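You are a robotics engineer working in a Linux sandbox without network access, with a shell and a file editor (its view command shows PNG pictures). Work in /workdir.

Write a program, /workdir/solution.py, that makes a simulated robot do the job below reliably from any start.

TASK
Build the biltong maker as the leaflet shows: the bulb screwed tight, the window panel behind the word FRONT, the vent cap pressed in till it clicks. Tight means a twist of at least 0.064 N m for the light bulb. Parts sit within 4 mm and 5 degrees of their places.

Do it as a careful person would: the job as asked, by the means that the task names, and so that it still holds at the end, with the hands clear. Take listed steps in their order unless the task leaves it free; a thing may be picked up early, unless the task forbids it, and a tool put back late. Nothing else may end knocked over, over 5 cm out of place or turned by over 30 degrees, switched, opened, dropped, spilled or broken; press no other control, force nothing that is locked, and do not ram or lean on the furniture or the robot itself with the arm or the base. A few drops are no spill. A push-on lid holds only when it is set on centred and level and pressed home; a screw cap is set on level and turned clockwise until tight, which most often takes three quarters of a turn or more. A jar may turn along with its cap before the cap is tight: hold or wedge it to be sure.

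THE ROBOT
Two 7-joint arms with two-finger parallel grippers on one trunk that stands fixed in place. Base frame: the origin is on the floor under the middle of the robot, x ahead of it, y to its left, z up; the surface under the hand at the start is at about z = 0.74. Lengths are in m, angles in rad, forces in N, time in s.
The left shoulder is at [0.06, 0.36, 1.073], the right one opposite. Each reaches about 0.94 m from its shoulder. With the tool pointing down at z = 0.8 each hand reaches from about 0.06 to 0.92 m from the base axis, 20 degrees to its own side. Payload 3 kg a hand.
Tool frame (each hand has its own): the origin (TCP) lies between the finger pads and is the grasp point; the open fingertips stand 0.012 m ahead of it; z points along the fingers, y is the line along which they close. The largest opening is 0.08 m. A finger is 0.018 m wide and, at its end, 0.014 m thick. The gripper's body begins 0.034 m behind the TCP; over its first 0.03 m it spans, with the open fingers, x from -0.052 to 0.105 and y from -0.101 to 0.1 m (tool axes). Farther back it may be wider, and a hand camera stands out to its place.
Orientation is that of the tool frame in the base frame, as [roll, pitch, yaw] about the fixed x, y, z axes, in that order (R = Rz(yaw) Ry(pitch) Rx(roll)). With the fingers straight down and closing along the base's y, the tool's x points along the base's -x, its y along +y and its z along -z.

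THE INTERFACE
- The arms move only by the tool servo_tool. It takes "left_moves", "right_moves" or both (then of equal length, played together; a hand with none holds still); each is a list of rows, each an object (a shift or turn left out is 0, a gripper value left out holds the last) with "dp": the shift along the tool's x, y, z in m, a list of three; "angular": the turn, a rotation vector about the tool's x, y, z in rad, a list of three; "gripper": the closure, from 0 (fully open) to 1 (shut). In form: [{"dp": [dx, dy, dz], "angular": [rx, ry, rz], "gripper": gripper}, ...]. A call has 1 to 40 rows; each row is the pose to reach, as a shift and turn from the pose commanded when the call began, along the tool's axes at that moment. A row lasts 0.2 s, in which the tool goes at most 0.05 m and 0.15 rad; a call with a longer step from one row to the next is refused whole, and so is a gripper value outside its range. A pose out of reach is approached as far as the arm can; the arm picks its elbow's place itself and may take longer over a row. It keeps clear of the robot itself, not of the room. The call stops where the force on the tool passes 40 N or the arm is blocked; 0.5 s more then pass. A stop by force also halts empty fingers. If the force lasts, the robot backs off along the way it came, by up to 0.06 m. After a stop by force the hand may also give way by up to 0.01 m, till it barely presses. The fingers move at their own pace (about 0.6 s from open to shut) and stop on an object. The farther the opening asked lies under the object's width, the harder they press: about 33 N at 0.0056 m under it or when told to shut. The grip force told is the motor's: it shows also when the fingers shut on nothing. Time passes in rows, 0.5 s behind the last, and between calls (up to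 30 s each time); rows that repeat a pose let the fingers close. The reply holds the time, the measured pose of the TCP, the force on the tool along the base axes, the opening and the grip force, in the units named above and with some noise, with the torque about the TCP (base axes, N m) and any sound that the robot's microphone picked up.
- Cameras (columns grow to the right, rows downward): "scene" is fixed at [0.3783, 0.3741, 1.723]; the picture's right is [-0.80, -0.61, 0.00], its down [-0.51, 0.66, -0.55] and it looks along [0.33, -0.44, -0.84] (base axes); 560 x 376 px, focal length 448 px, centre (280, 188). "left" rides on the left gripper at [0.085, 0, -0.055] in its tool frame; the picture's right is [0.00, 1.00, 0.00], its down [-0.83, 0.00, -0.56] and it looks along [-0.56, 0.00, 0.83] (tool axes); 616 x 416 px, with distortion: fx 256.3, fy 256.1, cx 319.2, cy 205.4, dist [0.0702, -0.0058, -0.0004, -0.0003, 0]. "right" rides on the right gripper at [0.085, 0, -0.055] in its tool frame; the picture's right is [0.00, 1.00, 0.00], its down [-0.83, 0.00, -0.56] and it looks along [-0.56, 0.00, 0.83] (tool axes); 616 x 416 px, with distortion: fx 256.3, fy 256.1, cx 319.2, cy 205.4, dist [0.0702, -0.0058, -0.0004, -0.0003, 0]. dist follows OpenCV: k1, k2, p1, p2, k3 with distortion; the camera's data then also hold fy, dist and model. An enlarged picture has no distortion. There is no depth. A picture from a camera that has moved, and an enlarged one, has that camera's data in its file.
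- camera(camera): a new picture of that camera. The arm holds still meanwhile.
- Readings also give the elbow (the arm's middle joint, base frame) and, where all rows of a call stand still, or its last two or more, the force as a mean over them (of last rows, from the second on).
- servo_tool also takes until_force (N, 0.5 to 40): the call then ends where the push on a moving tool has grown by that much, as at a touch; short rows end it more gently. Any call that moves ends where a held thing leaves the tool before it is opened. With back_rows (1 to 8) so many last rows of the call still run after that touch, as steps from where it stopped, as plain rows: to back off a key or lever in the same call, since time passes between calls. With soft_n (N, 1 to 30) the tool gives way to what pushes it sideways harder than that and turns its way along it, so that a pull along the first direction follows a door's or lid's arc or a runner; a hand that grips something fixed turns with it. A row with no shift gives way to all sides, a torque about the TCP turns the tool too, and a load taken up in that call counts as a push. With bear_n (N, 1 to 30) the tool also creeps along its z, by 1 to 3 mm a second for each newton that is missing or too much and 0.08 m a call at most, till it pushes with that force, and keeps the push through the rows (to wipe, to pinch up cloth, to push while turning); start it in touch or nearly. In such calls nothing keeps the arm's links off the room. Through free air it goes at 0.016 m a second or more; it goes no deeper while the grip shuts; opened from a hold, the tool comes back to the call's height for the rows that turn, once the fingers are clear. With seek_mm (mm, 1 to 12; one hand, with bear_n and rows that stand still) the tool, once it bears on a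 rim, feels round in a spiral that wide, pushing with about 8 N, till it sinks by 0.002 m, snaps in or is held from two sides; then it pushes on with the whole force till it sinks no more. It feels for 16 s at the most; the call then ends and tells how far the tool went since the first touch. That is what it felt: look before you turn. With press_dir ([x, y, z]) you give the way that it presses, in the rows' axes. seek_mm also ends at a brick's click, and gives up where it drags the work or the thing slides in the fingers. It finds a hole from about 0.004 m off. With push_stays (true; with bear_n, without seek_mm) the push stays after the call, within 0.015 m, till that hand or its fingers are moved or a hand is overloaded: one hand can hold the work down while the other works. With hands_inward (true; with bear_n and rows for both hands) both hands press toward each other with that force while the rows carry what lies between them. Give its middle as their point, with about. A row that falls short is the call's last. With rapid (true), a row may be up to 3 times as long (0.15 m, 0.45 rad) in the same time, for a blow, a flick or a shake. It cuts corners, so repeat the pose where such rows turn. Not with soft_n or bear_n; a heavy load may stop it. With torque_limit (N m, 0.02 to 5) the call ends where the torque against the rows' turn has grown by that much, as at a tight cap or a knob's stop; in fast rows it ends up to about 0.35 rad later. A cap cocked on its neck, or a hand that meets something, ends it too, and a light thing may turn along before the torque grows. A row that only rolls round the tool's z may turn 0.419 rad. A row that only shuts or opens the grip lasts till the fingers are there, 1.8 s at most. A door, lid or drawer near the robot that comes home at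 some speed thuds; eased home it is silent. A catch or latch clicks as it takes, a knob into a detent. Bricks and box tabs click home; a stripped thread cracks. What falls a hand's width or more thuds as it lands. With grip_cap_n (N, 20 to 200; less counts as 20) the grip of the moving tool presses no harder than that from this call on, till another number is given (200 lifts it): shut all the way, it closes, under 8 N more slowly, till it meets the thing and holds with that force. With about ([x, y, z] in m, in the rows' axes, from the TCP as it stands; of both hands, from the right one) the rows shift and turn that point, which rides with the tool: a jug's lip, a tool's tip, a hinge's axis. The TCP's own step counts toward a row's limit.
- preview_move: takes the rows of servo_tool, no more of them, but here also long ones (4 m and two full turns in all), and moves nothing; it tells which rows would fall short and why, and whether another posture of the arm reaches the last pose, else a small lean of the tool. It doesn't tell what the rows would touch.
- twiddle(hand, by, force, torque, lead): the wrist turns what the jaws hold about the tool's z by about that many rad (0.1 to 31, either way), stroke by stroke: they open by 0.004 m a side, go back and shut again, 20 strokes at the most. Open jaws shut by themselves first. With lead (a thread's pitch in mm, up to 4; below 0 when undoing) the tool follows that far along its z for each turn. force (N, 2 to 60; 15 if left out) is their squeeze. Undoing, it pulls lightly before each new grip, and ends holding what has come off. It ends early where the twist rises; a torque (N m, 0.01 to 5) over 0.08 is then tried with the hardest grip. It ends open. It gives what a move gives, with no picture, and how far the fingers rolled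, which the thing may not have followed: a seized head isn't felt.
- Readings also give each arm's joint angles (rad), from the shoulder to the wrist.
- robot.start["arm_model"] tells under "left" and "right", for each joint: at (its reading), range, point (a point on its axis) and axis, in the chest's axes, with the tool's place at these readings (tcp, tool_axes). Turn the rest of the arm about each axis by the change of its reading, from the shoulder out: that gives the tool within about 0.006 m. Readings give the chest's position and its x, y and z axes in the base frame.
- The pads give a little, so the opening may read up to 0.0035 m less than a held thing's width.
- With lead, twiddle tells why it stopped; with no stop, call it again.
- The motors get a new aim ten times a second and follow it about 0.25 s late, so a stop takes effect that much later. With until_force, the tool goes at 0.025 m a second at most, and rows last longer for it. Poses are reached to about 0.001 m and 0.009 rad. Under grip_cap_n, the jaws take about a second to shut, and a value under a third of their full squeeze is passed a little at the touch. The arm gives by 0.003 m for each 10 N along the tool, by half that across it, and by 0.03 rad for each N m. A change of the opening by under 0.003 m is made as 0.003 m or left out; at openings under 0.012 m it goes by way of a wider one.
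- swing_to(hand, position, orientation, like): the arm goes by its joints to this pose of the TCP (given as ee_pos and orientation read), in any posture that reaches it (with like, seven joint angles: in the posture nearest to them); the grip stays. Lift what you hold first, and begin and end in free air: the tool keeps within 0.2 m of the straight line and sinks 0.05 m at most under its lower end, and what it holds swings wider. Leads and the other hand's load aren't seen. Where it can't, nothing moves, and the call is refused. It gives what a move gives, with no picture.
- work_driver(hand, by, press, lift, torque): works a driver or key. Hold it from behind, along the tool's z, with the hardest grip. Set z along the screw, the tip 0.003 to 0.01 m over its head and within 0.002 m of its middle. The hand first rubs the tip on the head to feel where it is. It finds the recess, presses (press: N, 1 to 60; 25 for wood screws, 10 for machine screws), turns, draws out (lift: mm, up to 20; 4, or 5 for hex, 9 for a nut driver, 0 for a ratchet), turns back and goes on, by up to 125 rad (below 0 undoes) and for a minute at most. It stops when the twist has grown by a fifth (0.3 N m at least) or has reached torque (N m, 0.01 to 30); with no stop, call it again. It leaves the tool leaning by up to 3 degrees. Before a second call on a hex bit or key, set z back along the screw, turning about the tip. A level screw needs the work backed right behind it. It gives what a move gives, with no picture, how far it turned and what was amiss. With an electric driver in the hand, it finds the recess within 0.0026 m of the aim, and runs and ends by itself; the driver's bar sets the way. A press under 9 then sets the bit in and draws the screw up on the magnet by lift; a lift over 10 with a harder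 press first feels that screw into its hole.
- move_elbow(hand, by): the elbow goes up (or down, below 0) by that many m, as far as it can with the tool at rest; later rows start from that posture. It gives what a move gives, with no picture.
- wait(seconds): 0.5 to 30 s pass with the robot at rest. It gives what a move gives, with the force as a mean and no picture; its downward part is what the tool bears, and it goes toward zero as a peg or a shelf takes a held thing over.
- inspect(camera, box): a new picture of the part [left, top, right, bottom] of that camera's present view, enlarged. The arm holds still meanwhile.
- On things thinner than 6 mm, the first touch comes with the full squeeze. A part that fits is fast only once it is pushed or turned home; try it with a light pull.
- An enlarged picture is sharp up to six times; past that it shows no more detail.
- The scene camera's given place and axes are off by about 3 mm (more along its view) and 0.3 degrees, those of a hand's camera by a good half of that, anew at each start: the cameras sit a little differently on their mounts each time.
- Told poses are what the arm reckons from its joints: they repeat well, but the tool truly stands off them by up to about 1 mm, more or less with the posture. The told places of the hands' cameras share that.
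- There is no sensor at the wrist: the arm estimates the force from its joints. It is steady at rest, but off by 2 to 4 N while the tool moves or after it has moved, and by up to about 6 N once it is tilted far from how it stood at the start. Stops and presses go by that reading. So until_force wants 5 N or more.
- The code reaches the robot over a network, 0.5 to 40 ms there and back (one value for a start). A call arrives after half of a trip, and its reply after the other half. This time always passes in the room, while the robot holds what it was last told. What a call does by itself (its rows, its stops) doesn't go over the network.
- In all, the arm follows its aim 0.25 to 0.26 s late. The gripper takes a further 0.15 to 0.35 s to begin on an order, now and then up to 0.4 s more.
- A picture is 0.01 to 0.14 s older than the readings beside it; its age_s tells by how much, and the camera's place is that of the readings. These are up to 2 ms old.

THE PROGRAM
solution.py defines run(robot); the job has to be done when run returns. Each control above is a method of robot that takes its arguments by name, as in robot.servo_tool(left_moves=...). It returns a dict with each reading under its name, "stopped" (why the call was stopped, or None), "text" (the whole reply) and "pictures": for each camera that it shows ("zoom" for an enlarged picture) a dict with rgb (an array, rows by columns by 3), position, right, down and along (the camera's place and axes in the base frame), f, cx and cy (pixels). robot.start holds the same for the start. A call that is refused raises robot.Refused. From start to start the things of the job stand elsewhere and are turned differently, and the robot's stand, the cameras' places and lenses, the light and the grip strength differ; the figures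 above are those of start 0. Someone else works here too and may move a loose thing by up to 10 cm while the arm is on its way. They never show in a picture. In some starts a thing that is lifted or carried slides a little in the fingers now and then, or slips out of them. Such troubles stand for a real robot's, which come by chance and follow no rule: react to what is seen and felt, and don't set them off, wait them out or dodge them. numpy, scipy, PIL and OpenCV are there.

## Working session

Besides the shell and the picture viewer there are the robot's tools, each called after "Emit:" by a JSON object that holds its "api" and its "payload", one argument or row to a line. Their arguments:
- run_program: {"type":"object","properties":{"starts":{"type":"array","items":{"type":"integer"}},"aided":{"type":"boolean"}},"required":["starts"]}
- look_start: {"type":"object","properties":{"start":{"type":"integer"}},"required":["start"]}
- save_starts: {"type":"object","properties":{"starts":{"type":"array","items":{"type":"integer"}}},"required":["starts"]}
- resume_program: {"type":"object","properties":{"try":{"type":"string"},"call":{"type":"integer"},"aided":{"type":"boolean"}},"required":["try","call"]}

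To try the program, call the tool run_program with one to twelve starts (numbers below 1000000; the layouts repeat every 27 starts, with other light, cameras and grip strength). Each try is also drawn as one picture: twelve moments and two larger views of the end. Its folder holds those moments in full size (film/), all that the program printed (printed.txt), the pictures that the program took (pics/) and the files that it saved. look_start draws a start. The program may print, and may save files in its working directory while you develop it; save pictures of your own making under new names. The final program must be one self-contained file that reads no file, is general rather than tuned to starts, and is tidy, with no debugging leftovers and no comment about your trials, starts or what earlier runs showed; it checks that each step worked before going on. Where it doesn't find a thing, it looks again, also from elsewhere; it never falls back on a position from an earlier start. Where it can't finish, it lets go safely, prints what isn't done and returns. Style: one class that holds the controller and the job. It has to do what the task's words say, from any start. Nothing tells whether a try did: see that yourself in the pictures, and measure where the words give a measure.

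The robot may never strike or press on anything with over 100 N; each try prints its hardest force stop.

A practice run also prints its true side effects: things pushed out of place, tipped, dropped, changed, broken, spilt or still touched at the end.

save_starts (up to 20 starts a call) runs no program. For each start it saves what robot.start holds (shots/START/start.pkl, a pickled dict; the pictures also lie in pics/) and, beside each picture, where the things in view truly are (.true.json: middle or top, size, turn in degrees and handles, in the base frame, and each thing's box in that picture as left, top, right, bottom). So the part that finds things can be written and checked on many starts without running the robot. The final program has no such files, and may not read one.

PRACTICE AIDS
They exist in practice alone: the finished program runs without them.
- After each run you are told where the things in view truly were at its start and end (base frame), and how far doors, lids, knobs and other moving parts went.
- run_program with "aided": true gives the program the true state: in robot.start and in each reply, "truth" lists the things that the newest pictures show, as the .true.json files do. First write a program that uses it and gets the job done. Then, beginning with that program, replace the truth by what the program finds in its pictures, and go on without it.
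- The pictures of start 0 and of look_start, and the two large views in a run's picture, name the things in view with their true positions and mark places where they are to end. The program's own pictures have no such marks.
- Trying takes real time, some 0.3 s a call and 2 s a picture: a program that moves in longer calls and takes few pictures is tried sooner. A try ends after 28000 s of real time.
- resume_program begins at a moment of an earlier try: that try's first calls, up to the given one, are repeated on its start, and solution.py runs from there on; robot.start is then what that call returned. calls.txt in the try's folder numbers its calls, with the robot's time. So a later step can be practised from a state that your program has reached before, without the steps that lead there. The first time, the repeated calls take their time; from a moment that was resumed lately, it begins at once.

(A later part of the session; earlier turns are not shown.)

```bash
cd /workdir && cat src/50_handle.py
```

```text
    # Handling

    def strain(self, hand, poses, width, things):
        """A cost for how near the worst tool pose along the first axis comes to the limits."""
        things = things + self.arm_at(OTHER[hand], tool(PARK[OTHER[hand]]))
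        spare, body, tip = self.margins(hand, poses.reshape(-1, 4, 4), width, things)
        cost = shortfall(spare, 0.04) + shortfall(spare, 0.012) + shortfall(body, 0.012) + shortfall(tip, 0.003)
        return cost.reshape(poses.shape[:-2]).max(0)

    def passing_costs(self, meetings, lefts, rights):
        """For each meeting and each grip of each hand, the cost of both holding a part there."""
        key = lefts.tobytes(), rights.tobytes()
        if key not in self.passes:
            costs = []
            for meeting in meetings:
                limbs = self.limbs("right", meeting @ rights)
                gaps = np.array([np.min([clearance(places, boxes, self.arm_at("left", pose))
                                         for places, boxes in limbs], 0) for pose in meeting @ lefts])
                left, right = (shortfall(arm_links(hand, self.shoulders[hand], meeting @ grips)[0], 0.04)
                               for hand, grips in zip(HANDS, (lefts, rights)))
                costs.append(left[:, None] + right + shortfall(gaps - 0.005, 0.02))
            self.passes[key] = np.array(costs)
        return self.passes[key]

    def lifting(self, item):
        """The poses by which a part leaves its place: in the holder, a panel goes along its slot."""
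        if not any(self.rides_on(item, holder) for holder in self.all_of("holder")):
            return np.array([shift(z=0.05) @ item.pose])
        back = -0.07 * np.sign(item.pose[0, 0])
        return item.pose @ np.array([shift(z=0.04), shift(back, 0, PANEL_HEIGHT + 0.015)])

    def taking_costs(self, hand, item, grips, things):
        """For each grip, the cost of taking a part from where it is."""
        poses = [item.pose @ grips @ shift(z=-STANDOFF), item.pose @ grips,
                 *self.lifting(item)[:, None] @ grips]
        return self.strain(hand, np.array(poses), HANDLING[item.kind].opening, things)

    def placing_costs(self, hand, item, grips, way, things):
        """For each spin and grip, the cost of taking a part through the poses of the way."""
        poses = np.array(way)[:, None, None] @ HANDLING[item.kind].spins[:, None] @ grips
        poses = np.concatenate([poses, poses[-1:] @ shift(z=-RETREAT / 2)])
        return self.strain(hand, poses, HANDLING[item.kind].opening, things)

    def plan(self, item, way, things):
        """The best way to get a part through the poses of the way, the last one being its seat.

        It gives the cost, the hand and grip that take the part, the hand and grip that place it,
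        and the spin with which it goes into the seat.
        """
        how, holder = HANDLING[item.kind], self.hand_with(item)
        grips, costs = how.grips, how.costs
        if holder:
            grips, costs = np.array([item.pivot, *grips]), np.r_[0, costs]
            take = {hand: np.full(len(grips), np.inf) for hand in HANDS}
            take[holder][0] = 0
        else:
            take = {hand: self.taking_costs(hand, item, grips, things) for hand in HANDS}
        place = {hand: self.placing_costs(hand, item, grips, way, things) for hand in HANDS}
        plans = []
        for giver, taker in (*zip(HANDS, HANDS), *OTHER.items()):
            if giver == taker:
                link = np.where(np.eye(len(grips)), 0, np.inf)[None]
            elif how.meetings and min(plan.cost for plan in plans) > HANDOVER:
                both = self.passing_costs(how.meetings, grips, grips)
                link = HANDOVER + costs + (both if giver == "left" else both.transpose(0, 2, 1))
            else:
                break
            total = (costs + take[giver])[:, None] + link + place[taker].min(0)
            meeting, first, second = np.unravel_index(total.argmin(), total.shape)
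            plans.append(SimpleNamespace(
                cost=total.min(), giver=giver, first=grips[first], meeting=meeting,
                hand=taker, grip=grips[second], spin=how.spins[place[taker][:, second].argmin()]))
        return min(plans, key=lambda plan: plan.cost)

    def spot(self, hand, item, sigma):
        """Tells whether the hand's camera shows the part about where it should be, and fits it."""
        return self.refit([self.look(hand, skin_of(item))], (item, sigma))

    def grasp(self, hand, item, grip, sigma):
        """Goes to the part, looks where exactly it is, and shuts the fingers on it."""
        how = HANDLING[item.kind]
        onward = [] if self.held[OTHER[hand]] else self.lifting(item) @ grip
        self.travel(hand, item.pose @ grip @ shift(z=-STANDOFF), item.pose @ grip, *onward)
        if not self.spot(hand, item, sigma):
            raise RuntimeError(f"the {item.kind} is not where it was seen")
        self.set_width(hand, how.opening)
        goal = item.pose @ grip
        if self.move(hand, goal @ shift(z=-0.035), step=0.012, until_force=15):
            self.move(hand, goal, step=0.005, until_force=10)
        there = (distance(self.pose(hand), goal) < 4 and self.spot(hand, item, sigma)
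                 and distance(goal, item.pose @ grip) < MOST_SKEW)
        if there:
            self.call("servo_tool", **{hand + "_moves": [{"gripper": 1}] * 3}, grip_cap_n=how.force)
        if not there or abs(self.width(hand) - how.width + 0.001) > min(0.004, how.width / 2):
            self.release(hand, how.opening)
            raise RuntimeError(f"the fingers didn't get round the {item.kind}")
        if not self.hand_with(item):
            item.home = goal @ inverse(grip)
        item.grip = item.pivot = grip
        self.held = {hand: item, OTHER[hand]: None}

    def lift(self, hand):
        """Lifts the held part; a panel that lags behind in the fingers is let down again."""
        item = self.held[hand]
        first, *rest = self.lifting(item) @ item.pivot
        self.move(hand, first, step=0.006)
        if item.kind in PANELS:
            self.fit_held(hand, [self.look(hand)])
            if distance(item.pivot, item.grip) > MOST_SKEW:
                self.set_down(hand)
                raise RuntimeError(f"the {item.kind} slid in the fingers")
        for pose in rest:
            self.move(hand, pose, step=0.016)

    def release(self, hand, opening):
        """Opens the fingers and draws them back."""
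        self.forget_hold(hand)
        self.set_width(hand, opening)
        self.move(hand, self.pose(hand) @ shift(z=-RETREAT), step=0.012)

    def pass_on(self, item, meeting, grip):
        """Hands a part to the other hand, which takes it with this grip."""
        giver = self.hand_with(item)
        self.travel(giver, meeting @ item.pivot, meeting @ item.pivot)
        self.grasp(OTHER[giver], item, grip, SLID)
        self.release(giver, HANDLING[item.kind].opening + 0.02)

    def give_up_grip(self, item):
        """Ends a grip that is of no more use: a panel is passed on, any other part put back."""
        giver, how = self.hand_with(item), HANDLING[item.kind]
        if item.kind in PANELS:
            pair = [item.pivot[None] if hand == giver else how.grips for hand in HANDS]
            costs = self.passing_costs(how.meetings, *pair).reshape(-1, len(how.grips)) + how.costs
            meeting, grip = np.unravel_index(costs.argmin(), costs.shape)
            self.pass_on(item, how.meetings[meeting], how.grips[grip])
        else:
            self.put_back(giver)

    def fetch(self, item, entry, path):
        """Takes a part in by the poses of the entry, so that it can go on along the path."""
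        plan = self.plan(item, entry + path, self.others(item))
        if plan.cost >= FORBIDDEN:
            if self.hand_with(item):
                self.give_up_grip(item)
            elif item.kind == "rod":
                self.lay_aside(item, entry + path, self.base.pose)
            raise RuntimeError(f"there is no way to get the {item.kind} to its place")
        if not self.hand_with(item):
            self.sounds = []
            self.grasp(plan.giver, item, plan.first, leeway(item))
            self.lift(plan.giver)
        if plan.hand != plan.giver:
            self.pass_on(item, HANDLING[item.kind].meetings[plan.meeting], plan.grip)
        item.grip = item.pivot
        course = np.array(entry + path[-1:]) @ plan.spin @ item.grip
        self.travel(plan.hand, *course, course[-1] @ shift(z=-RETREAT))
        self.move(plan.hand, *course[:-1], step=0.012)
        return plan.hand, plan.spin

    def sight(self, hand, anchors, directions):
        """Looks at the held part and at what it goes into, with both cameras, and fits them."""
        item, views = self.held[hand], []
        frame = skin_of(item, *(anchor for anchor, _ in anchors))
        away = 0.2 + np.ptp(item.shape.skin[:, 2]) * 0.6
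        for azimuth, elevation in directions:
            views.append(self.observe(OTHER[hand], skin_of(item), SIDE[hand] * azimuth, elevation,
                                      away, frame, views))
        self.fit_held(hand, [self.look(hand), *views], *anchors)
        if max(anchor.quality for anchor, _ in anchors) < FOUND:
            raise RuntimeError(f"the {item.kind}'s seat is not where it should be")
        if item.quality < FOUND:
            raise RuntimeError(f"the {item.kind} is not to be seen in the fingers")

    def insert(self, hand, poses):
        """Takes the held part through the poses till it bears, and tells whether it is then down.

        On its way down it stops at a light touch; sideways it may push a little harder.
        """
        def sinking(leg):
            way = leg[1][:3, 3] - leg[0][:3, 3]
            return -way[2] > np.linalg.norm(way[:2])

        item = self.held[hand]
        goals = [pose @ item.pivot for pose in (*poses, shift(z=-0.003) @ poses[-1])]
        self.move(hand, goals[0], step=0.008)
        for downward, legs in groupby(zip(goals, goals[1:]), sinking):
            stops = [end for _, end in legs]
            if not self.move(hand, *stops, step=0.004, until_force=6 if downward else 12):
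                break
        low, high = HANDLING[item.kind].bearing
        return low < self.pose(hand)[2, 3] - goals[-2][2, 3] < high

    def install(self, item, seats, entry, path, anchors, directions, across, shove=(0, 0, 0)):
        """Fetches a part, sets it into its seat, lets go and checks that it has settled there.

        path gives the poses into the seat for a grip; the part is seen from the directions, as
        azimuths toward the holding hand and elevations, at the entry's last pose. Where it doesn't
        go down, it is seen anew and tried a little to either side, across. Once down, it is shoved.
        """
        item.seats = seats
        if not self.hand_with(item) and self.seat_of(item) is not None and self.seated(item, anchors):
            return
        hand, spin = self.fetch(item, entry, path(np.eye(4)))
        for nudge in (0, 1, -1, 2, -2):
            self.sight(hand, anchors, directions)
            if distance(item.pivot, item.grip) > MOST_SKEW:
                hand, spin = self.fetch(item, entry, path(np.eye(4)))
                self.sight(hand, anchors, directions)
            poses = path(spin @ item.pivot)
            aside = shift(*poses[-1][:3, :3] @ np.multiply(across, nudge))
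            if self.insert(hand, [aside @ pose @ spin for pose in poses]):
                break
            rise = shift(z=poses[0][2, 3] - item.pose[2, 3])
            self.move(hand, rise @ self.pose(hand), entry[-1] @ spin @ item.pivot, step=0.006)
        else:
            raise RuntimeError(f"the {item.kind} doesn't go into its seat")
        if np.any(shove):
            self.move(hand, shift(*shove) @ self.pose(hand), step=0.002)
        self.release(hand, HANDLING[item.kind].opening)
        if not self.seated(item, anchors):
            raise RuntimeError(f"the {item.kind} has not settled in its seat")

    def seat_of(self, item):
        """The seat that a part lies in, if any."""
        found = inverse(self.base.pose) @ item.pose
        seat = min((seat @ spin for seat in item.seats for spin in HANDLING[item.kind].spins),
                   key=lambda pose: np.abs(pose - found).sum())
        foot = item.shape.skin[item.shape.skin[:, 2] == item.shape.skin[:, 2].min()]
        rise = apply(found, foot)[:, 2] - apply(seat, foot)[:, 2]
        near = np.linalg.norm((found - seat)[:2, 3]) < SEATED_ASIDE
        return seat if near and -SEATED_BELOW < rise.min() <= rise.max() < SEATED_ABOVE else None

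    def seated(self, item, anchors):
        """Looks whether a part lies in a seat; if so, it counts as built in from now on."""
        parts, item.seat = [item, *(anchor for anchor, _ in anchors)], None
        views = [self.look(hand, skin_of(*parts)) for hand in HANDS]
        for directions in ([], [(30, 50), (-30, 50)]):
            views += self.look_round(item, directions)
            self.refit(views, (item, SET_DOWN), *anchors)
            item.seat = self.seat_of(item) if item.quality > FOUND else None
            if item.seat is not None:
                return True
        return False

    def come_over(self, item, point, width, tilts=(0,)):
        """Takes the hand that gets there best to above a point of a built-in part.

        It gives the hand, and the tool's pose at that point.
        """
        poses = np.array([tool(point, *angles) for angles in product(range(-90, 91, 30), tilts)])
        course = np.array([shift(z=RETREAT) @ poses, poses])
        costs = np.array([self.strain(hand, course, width, self.others(item))
                          + [distance(self.pose(hand), pose) / 1000 for pose in poses]
                          for hand in HANDS])
        side, best = np.unravel_index(costs.argmin(), costs.shape)
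        self.travel(HANDS[side], *course[:, best])
        self.set_width(HANDS[side], width)
        return HANDS[side], poses[best]

    def put_back(self, hand):
        """Sets the held part down where it was taken from, or on what it meets above that place."""
        item = self.held[hand]
        way = np.array([*self.lifting(thing(item.kind, item.home))[::-1], item.home]) @ item.pivot
        self.travel(hand, *way)
        self.move(hand, *way[1:], step=0.005, until_force=6)
        self.release(hand, HANDLING[item.kind].opening)

    def set_down(self, hand):
        """Lowers the held part till it bears on whatever is below, and lets go."""
        item = self.held[hand]
        self.move(hand, shift(z=TABLE - skin_of(item)[:, 2].min()) @ self.pose(hand), step=0.005, until_force=6)
        self.release(hand, HANDLING[item.kind].opening)
```

```bash
cd /workdir && cat src/60_job.py src/70_steps.py src/90_run.py
```

```text
    # The job

    def on_base(self, item, points=(0, 0, 0)):
        """Points of a thing, in the base's frame."""
        return apply(inverse(self.base.pose) @ item.pose, points)

    def anchors(self, *kinds):
        """The base and the panels of these kinds that stand in it, with how far they may be off."""
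        panels = [(panel, LEANING) for panel in self.all_of(*kinds) if panel.seat is not None]
        return [(self.base, NEARLY), *panels]

    def set_bulb(self, bulb):
        def over(height):
            return self.base.pose @ shift(z=SOCKET_TOP + height)

        def path(_):
            return [over(0.004), *swaying(over(-0.005), 0.0015, 0.0015), over(-0.008), over(-0.01)]

        self.install(bulb, [shift(z=SOCKET_TOP - 0.01)], [over(0.09), over(0.012)], path,
                     self.anchors(), [(25, 25), (-25, 35)], (0.002, 0, 0))

    def tighten_bulb(self):
        bulb, opening = self.all_of("bulb")[0], HANDLING["bulb"].opening
        foot = SOCKET_TOP + np.clip(self.on_base(bulb)[2] - SOCKET_TOP + 0.002, -0.019, -0.01)
        point = apply(self.base.pose, (0, 0, foot + BULB_GRIP))
        hand, grip = self.come_over(bulb, point, opening + 0.01)
        self.move(hand, grip, step=0.006, until_force=10)
        self.set_width(hand, opening)
        turning = (self.call("twiddle", hand=hand, by=25, torque=0.18, lead=2.8) for _ in range(4))
        tight = any("torque" in (reply["stopped"] or "") for reply in turning)
        self.release(hand, opening)
        if not tight:
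            raise RuntimeError("the bulb has not come tight")
        bulb.seats = [shift(z=SOCKET_TOP - 0.019)]
        bulb.pose = self.base.pose @ bulb.seats[0]
        if not self.seated(bulb, self.anchors()):
            raise RuntimeError("the bulb is not all the way in")

    def lay_pan(self, pan):
        seat = shift(z=UPRIGHT_TOP)

        def path(grip):
            place, edge = self.base.pose @ seat, (0.05 * np.sign(grip[0, 3]), 0, 0)
            return [*edge_first(place, edge, 7, PEG_TOP - UPRIGHT_TOP, 0.004, 0.0013), place]

        entry = [self.base.pose @ shift(z=PEG_TOP + 0.025)]
        self.install(pan, [seat], entry, path, self.anchors(), [(30, 25), (90, 35)], (0.0015, 0, 0))

    def stand_wide(self, panel):
        end = 1 if panel.kind == "back" else -1
        lean = 15 * (end * self.base.pose[0, 0] > 0)
        seat = wide_seat(end)

        def place(out=0.0, up=0.0, inward=0.0):
            return self.base.pose @ seat @ shift(0, out, up) @ turn("x", inward)

        def path(grip):
            edge = (WIDE_HALF * np.sign(grip[0, 3]), 0, 0)
            over, *inside = edge_first(place(), edge, 4, BASE_TOP - GROOVE_FLOOR, 0.008, 0.002)
            return [over, *swaying(shift(z=-0.004) @ over), *inside,
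                    place(0, 0.005), place(0.0016, 0.003, 0.5), place(0.0016, 0, 0.5)]

        entry = [place(0.025, 0.145, lean), place(0.012, 0.085, lean / 2), place(0.004, 0.042)]
        self.install(panel, [seat], entry, path, self.anchors(), [(45, 25), (90, 30)],
                     (0, 0.001, 0), shove=0.002 * place()[:3, 1])

    def stand_gauze(self, panel, end):
        seat = gauze_seat(end)

        def place(along=0.0, out=0.0, up=0.0):
            return self.base.pose @ seat @ shift(along, -out, up)

        def path(grip):
            lead, up = np.sign(grip[0, 3]), BASE_TOP - GROOVE_FLOOR + 0.005
            corner = (lead * GAUZE_HALF, PANEL_HALF, 0)
            stops = [(-0.003, 0.016, 6, 9), (-0.003, 0, 6, 9), (0.0015, 0, 6, 9), (0.0015, 0, 0, 9), (0, 0, 0, 9)]
            poses = [place(lead * along, out, up) @ about(corner, turn("z", lead * yaw) @ turn("x", lean))
                     for along, out, yaw, lean in stops]
            return [*poses, *swaying(shift(z=-0.0045) @ poses[-1]), place(0, 0, up - 0.009) @ turn("x", 6),
                    place(0, 0, up - 0.011), place(0, 0, 0.005), place(0, -0.0012, 0.003), place(0, -0.0012)]

        entry = [place(0, 0.045, 0.045) @ turn("x", 5)]
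        self.install(panel, [seat], entry, path, self.anchors("back", "window"),
                     [(60, 50), (0, 25)], (0, 0.001, 0))

    def taking_cost(self, rod, things):
        return self.plan(rod, [shift(z=0.06) @ rod.pose], things).cost

    def clear_base(self):
        """Draws the base back if a rod lies so close by it that the fingers can't get round that."""
        rods = self.all_of("rod")
        if max(self.taking_cost(rod, self.others(*rods)) for rod in rods) >= FORBIDDEN:
            self.drag_base(self.base_place(self.base_start[:3, 3] + (0.025, 0, 0), self.others(self.base)))

    def work_place(self):
        """Where the base is to stand: where it is, unless that is hard to reach."""
        if self.base_start[0, 3] < EASY_REACH:
            return self.base.pose
        shoulder = self.shoulders["left" if self.base_start[1, 3] > 0 else "right"]
        return self.base_place(shoulder, self.others(self.base, *self.all_of("rod")))

    def make_room(self, rod):
        """Lays a rod aside if the hand couldn't get at it once the panels stand."""
        rods, goal = self.rods_by_distance(), self.work_place()
        taken_before = rods[:[other is rod for other in rods].index(True) + 1]
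        way, things = [goal @ rod_seat(0)], self.others(self.base, *taken_before) + [walls(goal)]
        if self.hand_with(rod) or self.plan(rod, way, things).cost > AWKWARD:
            self.lay_aside(rod, way, goal)

    def draw_base_near(self):
        if np.linalg.norm(self.work_place() - self.base.pose) > 0.005:
            self.drag_base(self.work_place())

    def rods_by_distance(self):
        """The loose rods, the farthest from the base first."""
        rods = [rod for rod in self.all_of("rod") if rod.seat is None]
        return sorted(rods, key=lambda rod: -np.linalg.norm(self.on_base(rod)))

    def base_place(self, wish, things):
        """The free place nearest to the wish to which the base may be moved from its first one."""
        steps = np.array([step for step in product(np.arange(-0.04, 0.041, 0.002), repeat=2)
                          if np.hypot(*step) < BASE_PLAY])
        places = np.array([shift(*step) @ self.base_start for step in steps])
        gaps = clearance(places, box(0.085, 0.125, (0.001, BASE_TOP))[None], things)
        away = np.linalg.norm((places[:, :3, 3] - wish), axis=1)
        return places[(away + 0.01 * shortfall(gaps - 0.002, 0.002)).argmin()]

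    def drag_base(self, goal):
        plan = self.plan(self.base, [goal], self.others(self.base))
        self.grasp(plan.hand, self.base, plan.grip, NEARLY)
        self.move(plan.hand, goal @ plan.grip, step=0.003, until_force=30)
        self.release(plan.hand, HANDLING["base"].opening + 0.01)
        middle = apply(self.base.pose, [(0, 0, BASE_TOP)])
        views = [self.observe(plan.hand, middle, azimuth, 60, 0.3, skin_of(self.base)) for azimuth in (30, -30)]
        if not self.refit(views, (self.base, ROUGHLY)) or distance(self.base.pose, goal) > 8:
            raise RuntimeError("the base is not where it was to go")

    def free_place(self, rod, way, base_pose):
        """A spot of bare table for a rod, from which it can go the way into a box at this pose."""
        xs, ys = (np.arange(low, high, 0.02) for low, high in WORKSPACE)
        places = np.array([shift(x, y, TABLE + ROD_RADIUS) @ turn("z", yaw)
                           for x, y, yaw in product(xs, ys, (0, 90))])
        room, now = box(0.035, ROD_HALF + 0.025, ROD_RADIUS), self.others(rod)
        spots = np.array([apply(place, box_skin(room, 0.02))[:, :2] for place in places])
        bare = bare_table(self.views, spots).all(1)
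        places = places[bare & (clearance(places, room[None], now) > 0)]
        how, later = HANDLING["rod"], self.others(rod, self.base) + [walls(base_pose)]
        plain = places @ np.array([tool((0, 0, 0.006), yaw) for yaw in (90, -90)])[:, None]
        laying, hanging = [], []
        for hand in HANDS:
            there = self.strain(hand, plain[None], 2 * how.opening, later + [self.base]).min(0)
            taking = (how.costs + self.taking_costs(hand, rod, how.grips, now)).min()
            placing = (how.costs + self.placing_costs(hand, rod, how.grips, way, later)).min()
            laying.append(there + {None: taking, hand: 0}.get(self.hand_with(rod), FORBIDDEN))
            hanging.append(there + placing)
        away = np.linalg.norm(places[:, :3, 3] - rod.pose[:3, 3], axis=1)
        elbow_room = clearance(places, box(0.11, 0.11, (0.06, 0.3))[None], later + [self.base])
        bother = away + shortfall(np.maximum(elbow_room + 0.05, 0), 0.08)
        likely = np.argsort(np.min(laying, 0) + np.min(hanging, 0) + bother)[:15:3]
        costs = [bother[i] + self.plan(rod, [shift(z=0.03) @ places[i], places[i]], now).cost
                 + self.plan(thing("rod", places[i]), way, later).cost for i in likely]
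        if min(costs, default=FORBIDDEN) >= FORBIDDEN:
            raise RuntimeError("there is no place to lay a rod aside")
        return places[likely[np.argmin(costs)]]

    def lay_aside(self, rod, way, base_pose):
        place = self.free_place(rod, way, base_pose)
        hand, spin = self.fetch(rod, [shift(z=0.03) @ place], [place])
        self.insert(hand, [shift(z=height) @ place @ spin for height in (0.012, 0.003)])
        self.release(hand, HANDLING["rod"].opening + 0.004)
        rod.pose = rod.home = place

    def hang_rod(self, rod):
        """Hangs a rod in the first free pair of notches that it can be got to with ease."""
        def effort(seat):
            way = [self.base.pose @ shift(z=up) @ seat for up in (0.05, 0)]
            return max(self.plan(rod, way, self.others(rod)).cost, AWKWARD)

        taken = [other.seat[0, 3] for other in self.all_of("rod") if other.seat is not None]
        seats = [seat for seat in map(rod_seat, (1, -1, 0)) if seat[0, 3] not in taken]
        seat = min(seats, key=effort)

        def path(grip):
            faces = [self.on_base(panel, (0, PANEL_HALF, PANEL_HEIGHT))[1] for panel in self.all_of("gauze")]
            place, play = self.base.pose @ seat @ shift(y=np.mean(faces)), np.ptp(faces) / 2 - ROD_HALF
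            pushed_back = np.sign(faces) * np.maximum(np.abs(faces), ROD_HALF)
            final = self.base.pose @ seat @ shift(y=pushed_back.mean())
            edge = (0, ROD_HALF * (1 if grip[1, 2] > 0 else -1), 0)
            poses = edge_first(place, edge, 6, PANEL_HEIGHT - NOTCH_FLOOR, 0.005 - play, 0.002 + abs(play))
            return [*poses, final @ shift(z=0.015), final]

        entry = [self.base.pose @ seat @ shift(z=0.05)]
        self.install(rod, seats, entry, path, self.anchors("gauze"), [(0, 30)], (0.001, 0, 0))

    def put_lid(self, lid):
        seat = shift(z=BOX_TOP - LID_RIM)

        def path(_):
            faces = [(0, y, PANEL_HEIGHT) for y in (-PANEL_HALF, PANEL_HALF)]
            tops = np.vstack([self.on_base(panel, faces) for panel in self.all_of(*PANELS)])[:, :2]
            lead = np.where(tops.max(0) + tops.min(0) > 0, 1, -1)
            near, far = (tops * lead).max(0) - LID_INNER, (tops * lead).min(0) + LID_INNER
            dipped = about((*lead * LID_INNER, LID_RIM), turn("y", 4 * lead[0]) @ turn("x", -2.5 * lead[1]))
            wide, snug = lead * (near + 0.005), lead * (np.minimum(near, far) - (0.003, 0.0015))
            stops = [(wide, 0.014), (wide, 0.004), (snug, 0.004), ((0, 0), 0.003), ((0, 0), 0)]
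            poses = [self.base.pose @ seat @ shift(*place, up) for place, up in stops]
            return [*(pose @ dipped for pose in poses[:3]), *poses[2:]]

        entry = [self.base.pose @ shift(z=BOX_TOP + 0.04)]
        self.install(lid, [seat], entry, path, self.anchors(*PANELS), [(60, 5), (0, 10)],
                     (0.001, 0.001, 0))

    def set_cap(self, cap):
        lid, collar = self.all_of("lid")[0], shift(z=COLLAR_TOP)

        def path(_):
            return [lid.pose @ collar @ shift(z=height) for height in (0.004, -0.004)]

        seat, entry = lid.seat @ collar @ shift(z=-0.008), [lid.pose @ collar @ shift(z=0.012)]
        self.install(cap, [seat], entry, path, [(self.base, NEARLY), (lid, NEARLY)],
                     [(75, 15), (0, 15)], (0.0015, 0, 0))

    def press_cap(self):
        """Presses on the cap's middle with the shut fingertips."""
        cap = self.all_of("cap")[0]
        point = apply(self.base.pose @ cap.seat, (0, 0, CAP_TOP + FINGERTIP))
        hand, touch = self.come_over(cap, point, 0.0, (0, 15, 30))
        self.move(hand, shift(z=0.012) @ touch, step=0.012)
        self.move(hand, shift(z=-0.004) @ touch, step=0.003, until_force=6)
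        self.call("servo_tool", **{hand + "_moves": [{}] * 15}, bear_n=30,
                  press_dir=(-self.pose(hand)[2, :3]).tolist())
        self.move(hand, shift(z=RETREAT) @ self.pose(hand), step=0.012)
        self.set_width(hand, OPEN)
        if not any("snap" in sound or "click" in sound for sound in self.sounds):
            raise RuntimeError("the cap has not clicked")

    def preparations(self):
        """The steps that make room for the hands, each with the part that it moves."""
        yield self.clear_base, None
        for rod in self.rods_by_distance():
            yield self.make_room, rod
        yield self.draw_base_near, None

    def steps(self):
        """The steps in the leaflet's order, each with its name and the kind of part it fetches."""
        return [("set the bulb in", self.set_bulb, "bulb"),
                ("screw the bulb tight", self.tighten_bulb, None),
                ("lay the drip pan on", self.lay_pan, "pan"),
                ("stand the back panel in", self.stand_wide, "back"),
                ("stand the window panel in", self.stand_wide, "window"),
                *(("stand a gauze panel in", partial(self.stand_gauze, end=end), "gauze")
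                  for end in (-1, 1)),
                *[("hang a rod", self.hang_rod, "rod")] * 3,
                ("put the lid on", self.put_lid, "lid"),
                ("set the vent cap in", self.set_cap, "cap"),
                ("press the vent cap till it clicks", self.press_cap, None)]

    def loose(self, kind):
        """The part of this kind that is to be fetched next."""
        parts = self.rods_by_distance() if kind == "rod" else self.all_of(kind)
        return next((part for part in parts if part.seat is None), None)

    def succeeds(self, action, *arguments):
        try:
            action(*arguments)
        except (RuntimeError, ValueError, self.robot.Refused) as trouble:
            print(f"Trouble: {trouble}.")
            return False
        return True

    def attempt(self, step, part):
        """Does a step, looking the table over anew after each mishap; tells whether it got done."""
        for count in range(ATTEMPTS):
            if count and step != self.survey and not self.succeeds(self.find_again, part):
                continue
            if self.succeeds(step, *([part] if part else [])):
                return True
        self.let_go()
        return False

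    def let_go(self):
        """Sets down whatever is still held."""
        for hand in HANDS:
            if self.held[hand] and not self.succeeds(self.put_back, hand) and self.held[hand]:
                self.succeeds(self.set_down, hand)

    def build(self):
        to_do = self.steps()
        self.rise()
        if self.attempt(self.survey, None):
            for step, part in self.preparations():
                self.attempt(step, part)
            while to_do and self.attempt(to_do[0][1], self.loose(to_do[0][2])):
                to_do.pop(0)
        for hand in HANDS:
            self.succeeds(self.park, hand)
        left = ", ".join(name for name, _, _ in to_do)
        print(f"Not done: {left}." if left else "The biltong maker is built.")


def run(robot):
    Builder(robot).build()
```

```bash
cd /workdir && sleep 560; wc -l w/all.txt; cat w/d3.py; cat e17.py e12.py
```

```text
15 w/all.txt
import sim
from sim import *
d=pickle.load(open('/workdir/runs/042_start110/s2.pkl','rb'));st=dict(d['start']);st['pictures']=pickle.load(open('/workdir/shots/0/start.pkl','rb'))['pictures']
class S(Sim):
    def watch(s,h,Q):
        win=s.all_of('window');L=links_at(h,s.models[h],Q);T=np.array([linkage(s.models[h],q)[0] for q in Q]);T=T@inverse(T[0])@s.pose(h)
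        hb=hand_boxes(s.width(h))
        g=[clearance(T,hb[k:k+1],win).min() for k in range(5)]+[clearance(p,b,win).min() for p,b in L]
        if s.held[h]: g.append(clearance(T@inverse(s.held[h].pivot),s.held[h].shape.boxes,win).min())
        builtins.print(s.calls,h,len(Q),np.round(tool_angles(h,T[-1]),2),np.round(np.array(g)*1e3).astype(int))
b=S(Fake(st));Builder.load(b,'/workdir/runs/042_start110/s2.pkl');b.step='x'
rod=b.rods_by_distance()[1];place=shift(0.52,0.24,TABLE+ROD_RADIUS)@turn('z',0);b.free_place=lambda *a:place
b.lay_aside(rod,None,None)
_B2 = Builder
class Builder(_B2):
    "lets rods and the cap go once each, somewhere on the way, to try the recovery"
    def grasp(self, hand, item, *a):
        super().grasp(hand, item, *a)
        self.fuse = None
        if item.kind in ('rod', 'cap') and item.seats and not getattr(item, 'tested', False):
            item.tested = True; self.fuse = int(self.rng.integers(14, 75))
    def follow(self, hand, path, **k):
        if self.held[hand] and getattr(self, 'fuse', None) is not None:
            if self.fuse <= len(path):
                n, self.fuse, item = self.fuse, None, self.held[hand]
                super().follow(hand, path[:n], **k); w = self.width(hand)
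                say(f'LET GO [{self.calls}]', item.kind, np.round(self.on_base(item), 3), round(wrap(heading(item.pose) - heading(self.base.pose), 180)))
                self.forget_hold(hand); self.set_width(hand, w + 0.016); raise RuntimeError('let go')
            self.fuse -= len(path)
        return super().follow(hand, path, **k)
def run(robot):
    b=Builder(robot); b.rng=np.random.default_rng(int(robot.start['pictures']['scene']['rgb'].sum())); b.rise(); job(b, go_on=True)
RUN,K='028_start27',10
def run(robot):
    job(resume(robot,f'/workdir/runs/{RUN}/s{K}.pkl'),K+1)
```

```bash
cd /workdir && cat dbg.py; cat e10.py; sleep 400; wc -l w/all.txt
```

```text
# ---- development only ----
import pickle, os, time, traceback
import builtins, sys
_file = open('log.txt', 'w', buffering=1)
_truth = open('truth.txt', 'w', buffering=1) if _file is not sys.stdout else sys.stdout
def print(*a, **k): builtins.print(*a, file=_file)
def say(*a): builtins.print(*a); print(*a)
def oops():
    print(traceback.format_exc()); builtins.print(traceback.format_exc().strip().split('\n')[-1])
np.set_printoptions(suppress=True, linewidth=200)
_log = {'n': 0, 'pics': 0}
def show(it):
    e = Rotation.from_matrix(it.pose[:3, :3]).as_euler('ZYX', degrees=True)
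    return f"{it.kind} {np.round(it.pose[:3,3],4)} ypr {np.round(e,2)} q {it.quality:.2f}"
def mm(T):
    v = untwist(T); return f"{np.round(v[:3]*1e3,1)}mm {np.round(np.degrees(v[3:]),2)}deg"
def overlay(view, items, others):
    im = np.clip(view.light - 8, 0, 255).astype('u1'); eye = view.camera[:3, 3]
    for k, it in enumerate(items):
        lines = apply(it.pose, lines_of(it, eye))
        if not len(lines): continue
        hid = hidden(eye, lines.mean(1), [*items, *others, *view.hands]) | (apply(inverse(view.camera), lines.mean(1))[:, 2] < 0.03)
        a = lines[:, 0] * .7 + lines[:, 1] * .3; b = lines[:, 0] * .3 + lines[:, 1] * .7
        for p, q in zip(project(view, a)[~hid], project(view, b)[~hid]):
            f = lambda x: tuple(np.clip(np.round(x * 16), -1e6, 1e6).astype(int).tolist())
            cv2.line(im, f(p), f(q), [(255,0,0),(0,255,0),(255,0,255),(255,255,0),(0,255,255)][k % 5], 1, cv2.LINE_AA, 4)
    return im
def slim(it):
    return dict(kind=it.kind, pose=it.pose.copy(), pivot=getattr(it, 'pivot', None), seat=getattr(it, 'seat', None), boxes=it.shape.boxes if it.kind == 'obstacle' else None)
def fat(d):
    if d['kind'] == 'obstacle': return obstacle(d['pose'], *d['boxes'])
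    it = thing(d['kind'], d['pose'].copy()); it.pivot = d['pivot'].copy(); it.seat = d.get('seat'); return it
_Builder = Builder
def INJECT(b, hand): return np.eye(4)
class Builder(_Builder):
    def call(self, name, **a):
        self.calls = getattr(self, 'calls', 0) + 1; widths = {h: self.width(h) for h in HANDS if self.held[h]}
        try: r = super().call(name, **a)
        except RuntimeError: print(f'   [{self.calls}] {name} LOST', self.now['stopped'], self.now['text'].count('heard'), self.sounds[-1:]); raise
        for h, w in widths.items():
            if abs(self.width(h) - w) > 0.0004: print(f'   [{self.calls}] {name} WIDTH {h} {w} -> {self.width(h)}')
        extra = [l for l in r['text'].split('\n') if l.strip() and not l.startswith(('t:', 'hardest', 'stops so', 'left_', 'right_', 'chest', 'left joints', 'right joints', 'stopped in'))]
        if name != 'inspect' and (r['stopped'] or extra):
            h = a.get('hand') or ('left' if 'left_moves' in a else 'right')
            print(f'   [{self.calls}] {name} {h}: STOP={str(r["stopped"])[:75]} F={r[h+"_contact_force"]} w={r[h+"_width"]}', extra)
        if name == 'inspect': self.note_truth(r)
        return r
    def look(self, hand, points=None):
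        v = super().look(hand, points); _log['pics'] += 1; v.n = _log['pics']; v.truth = self.now.get('truth'); return v
    def go(self, hand, goal, things):
        t = time.process_time(); super().go(hand, goal, things)
        print(f'  [{self.calls}] t={self.now["t"]:.0f} go {hand} {np.round(tool_angles(hand, goal), 2)} elbow y {self.now[hand+"_elbow"][1]:.2f} sw {57*linkage(self.models[hand], np.array(self.now[hand + "_joint angles"]))[2][3,2]:.0f} cpu {time.process_time()-t:.1f}')
    def route(self, hand, goal, things, berth=0.018, bends=0):
        r = super().route(hand, goal, things, berth, bends)
        if r[0] > 0 and bends > 100: print('   route lack', hand, round(r[0], 4), np.round(tool_angles(hand, self.pose(hand)), 2), '->', np.round(tool_angles(hand, goal), 2))
        return r
    def refit(self, views, *loose, **k):
        _log['n'] += 1; n = _log['n']; items = [i for i, _ in loose]; before = [i.pose.copy() for i in items]
        os.makedirs('fits', exist_ok=True)
        pickle.dump(dict(views=[{**{a: b for a, b in vars(v).items() if a not in ('light', 'maps', 'hands')}, 'hands': [slim(h) for h in v.hands]} for v in views],
                         loose=[(slim(i), s) for i, s in loose], fixed=[slim(o) for o in self.others(*items)], mounts=dict(self.mounts)), open(f'fits/{n:03d}.pkl', 'wb'))
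        ok = super().refit(views, *loose, **k)
        for i, b in zip(items, before): print(f'  [{self.calls}] fit{n} {show(i)} moved {mm(inverse(b) @ i.pose)}')
        ims = [overlay(v, items, self.others(*items)) for v in views[-3:]]; h = min(i.shape[0] for i in ims)
        cv2.imwrite(f'fits/{n:03d}.jpg', np.hstack([i[:h] for i in ims])[..., ::-1], [1, 88])
        return ok
    def dump(self, name='state.pkl'):
        pickle.dump(dict(things=[{**slim(t), 'extra': {k: v for k, v in vars(t).items() if k not in ('shape', 'pose', 'pivot', 'kind')}} for t in self.things], room=[slim(t) for t in self.room], mounts=self.mounts,
                         start={k: v for k, v in self.now.items() if k != 'pictures'}, calls=self.calls, base_start=self.base_start, views=getattr(self,'views',[]) if name in ('s0.pkl','s1.pkl') else [], lenses=self.lenses,
                         held={h: next((k for k, t in enumerate(self.things) if t is i), None) for h, i in self.held.items()}), open(name, 'wb'))
    def load(self, name):
        d = pickle.load(open(name, 'rb')); self.things = [fat(t) for t in d['things']]; self.room = [fat(t) for t in d['room']]; self.mounts = d['mounts']
        for t, e in zip(self.things, d['things']): vars(t).update(e['extra'])
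        self.base = self.all_of('base')[0]; self.calls = d['calls']; self.views = d.get('views', []); self.base_start = d.get('base_start', self.base.pose)
        self.held = {h: None if k is None else self.things[k] for h, k in d.get('held', dict.fromkeys(HANDS)).items()}
    def plan(self, item, way, things):
        t = time.process_time(); p = super().plan(item, way, things)
        g = lambda G: np.round(np.r_[G[:3, 3] * 1e3, tool_angles('right', G)[3:]]).astype(int).tolist()
        print(f'PLAN {item.kind} cost {p.cost:.2f} {p.giver} {g(p.first)}' + (f' -> {p.hand} {g(p.grip)}' if p.hand != p.giver else ''), 'spin', round(heading(p.spin)), f'cpu {time.process_time()-t:.1f}')
        return p
    def grasp(self, hand, item, grip, sigma):
        super().grasp(hand, item, grip, sigma); print(f'  [{self.calls}] GRIP {item.kind} w {self.width(hand)} f {self.now[hand + "_finger_force"]}')
    def sight(self, hand, *a):
        ok = super().sight(hand, *a) or 'ok'; it = self.held[hand]; print(f'  [{self.calls}] SIGHT {it.kind} {ok} q {it.quality:.2f} slid', mm(inverse(it.pivot) @ it.grip)); return ok
    def insert(self, hand, poses):
        poses = [p @ INJECT(self, hand) for p in poses]; r = super().insert(hand, poses); print(f'  [{self.calls}] insert -> {r}', mm(inverse(poses[-1]) @ self.held[hand].pose)); return r
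    def seated(self, item, anchors):
        ok = super().seated(item, anchors); found = inverse(self.base.pose) @ item.pose
        seat = min((s @ p for s in item.seats for p in HANDLING[item.kind].spins), key=lambda pose: np.abs(pose - found).sum())
        print('CONFIRM', item.kind, ok, mm(inverse(seat) @ found), f'q {item.quality:.2f}'); return ok
    def succeeds(self, action, *a):
        try: action(*a)
        except (RuntimeError, self.robot.Refused) as e:
            say(f'TROUBLE [{self.calls}]', e); print(''.join(traceback.format_tb(e.__traceback__)[1:-1])); self.troubles = getattr(self, 'troubles', 0) + 1
            self.dump(f'fail{self.troubles}.pkl'); return False
        return True
    def follow_up(self, item, views, dropped=False):
        if dropped: self.keep_search(item, views)
        before = item.pose; ok = super().follow_up(item, views, dropped)
        if not ok or item.pose is not before: print(f'  [{self.calls}] follow_up', ok, show(item), 'moved', mm(inverse(before) @ item.pose))
        return ok
    def keep_search(self, item, views):
        n = self.searches = getattr(self, 'searches', 0) + 1; self.dump(f'search{n}.pkl')
        pickle.dump(dict(item=[t is item for t in self.things].index(True), views=[{**{a: b for a, b in vars(v).items() if a not in ('light', 'maps', 'hands')}, 'hands': [slim(h) for h in v.hands]} for v in views]), open(f'search{n}v.pkl', 'wb'))
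        print(f'  [{self.calls}] SEARCH {n} {item.kind}')
    def note_truth(self, r):
        known = self.__dict__.setdefault('truth', [])
        for t in r.get('truth', []):
            if not any(u['name'] == t['name'] and np.linalg.norm(np.subtract(u['centre'], t['centre'])) < 0.002 and abs((u['tilt'] or 0) - (t['tilt'] or 0)) < 2 for u in known):
                known.append(t); builtins.print(f'[{self.calls}]', t['name'], t['centre'], 'yaw', t['yaw'], 'tilt', t['tilt'], file=_truth)
    def mark(self, name):
        self.dump(name + '.pkl'); print(f'==== {name} call {self.calls} t={self.now["t"]:.0f}')
NAMES = 'survey clear room0 room1 room2 near bulb tight pan back window g0 g1 r0 r1 r2 lid cap press'.split()
def all_steps(b, first=0):
    "pairs of step and part, with their numbers"
    if first <= 0: yield 0, b.survey, None
    if first <= 5:
        for k, (step, part) in enumerate(b.preparations(), 1):
            if k >= first: yield k, step, part
    for k, (_, step, kind) in enumerate(b.steps(), 6):
        if k >= first: yield k, step, b.loose(kind)
def job(b, first=0, last=99, go_on=False):
    try:
        failed = []
        for k, step, part in all_steps(b, first):
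            if k > last: return
            if not b.attempt(step, part):
                say('FAILED', NAMES[k]); failed.append(NAMES[k])
                if go_on and part and part.kind == 'rod': b.things = b.others(part)
                elif not 0 < k < 6: break
            b.mark('s%d' % k); print('====', NAMES[k])
        for hand in HANDS: b.succeeds(b.park, hand)
        say('failed:', failed, f'calls {b.calls} t {b.now["t"]:.0f}')
    except Exception: oops(); b.dump('crash.pkl')
def resume(robot, path):
    d = pickle.load(open(path, 'rb')); first = pickle.load(open('/workdir/shots/0/start.pkl', 'rb'))
    class R:
        start = {**d['start'], **robot.start, 'pictures': d.get('lenses', first['pictures'])}
        def __getattr__(s, k): return getattr(robot, k)
    b = Builder(R()); b.load(path); return b
def run(robot):
    b=Builder(robot); b.rise(); job(b)
26 w/all.txt
```

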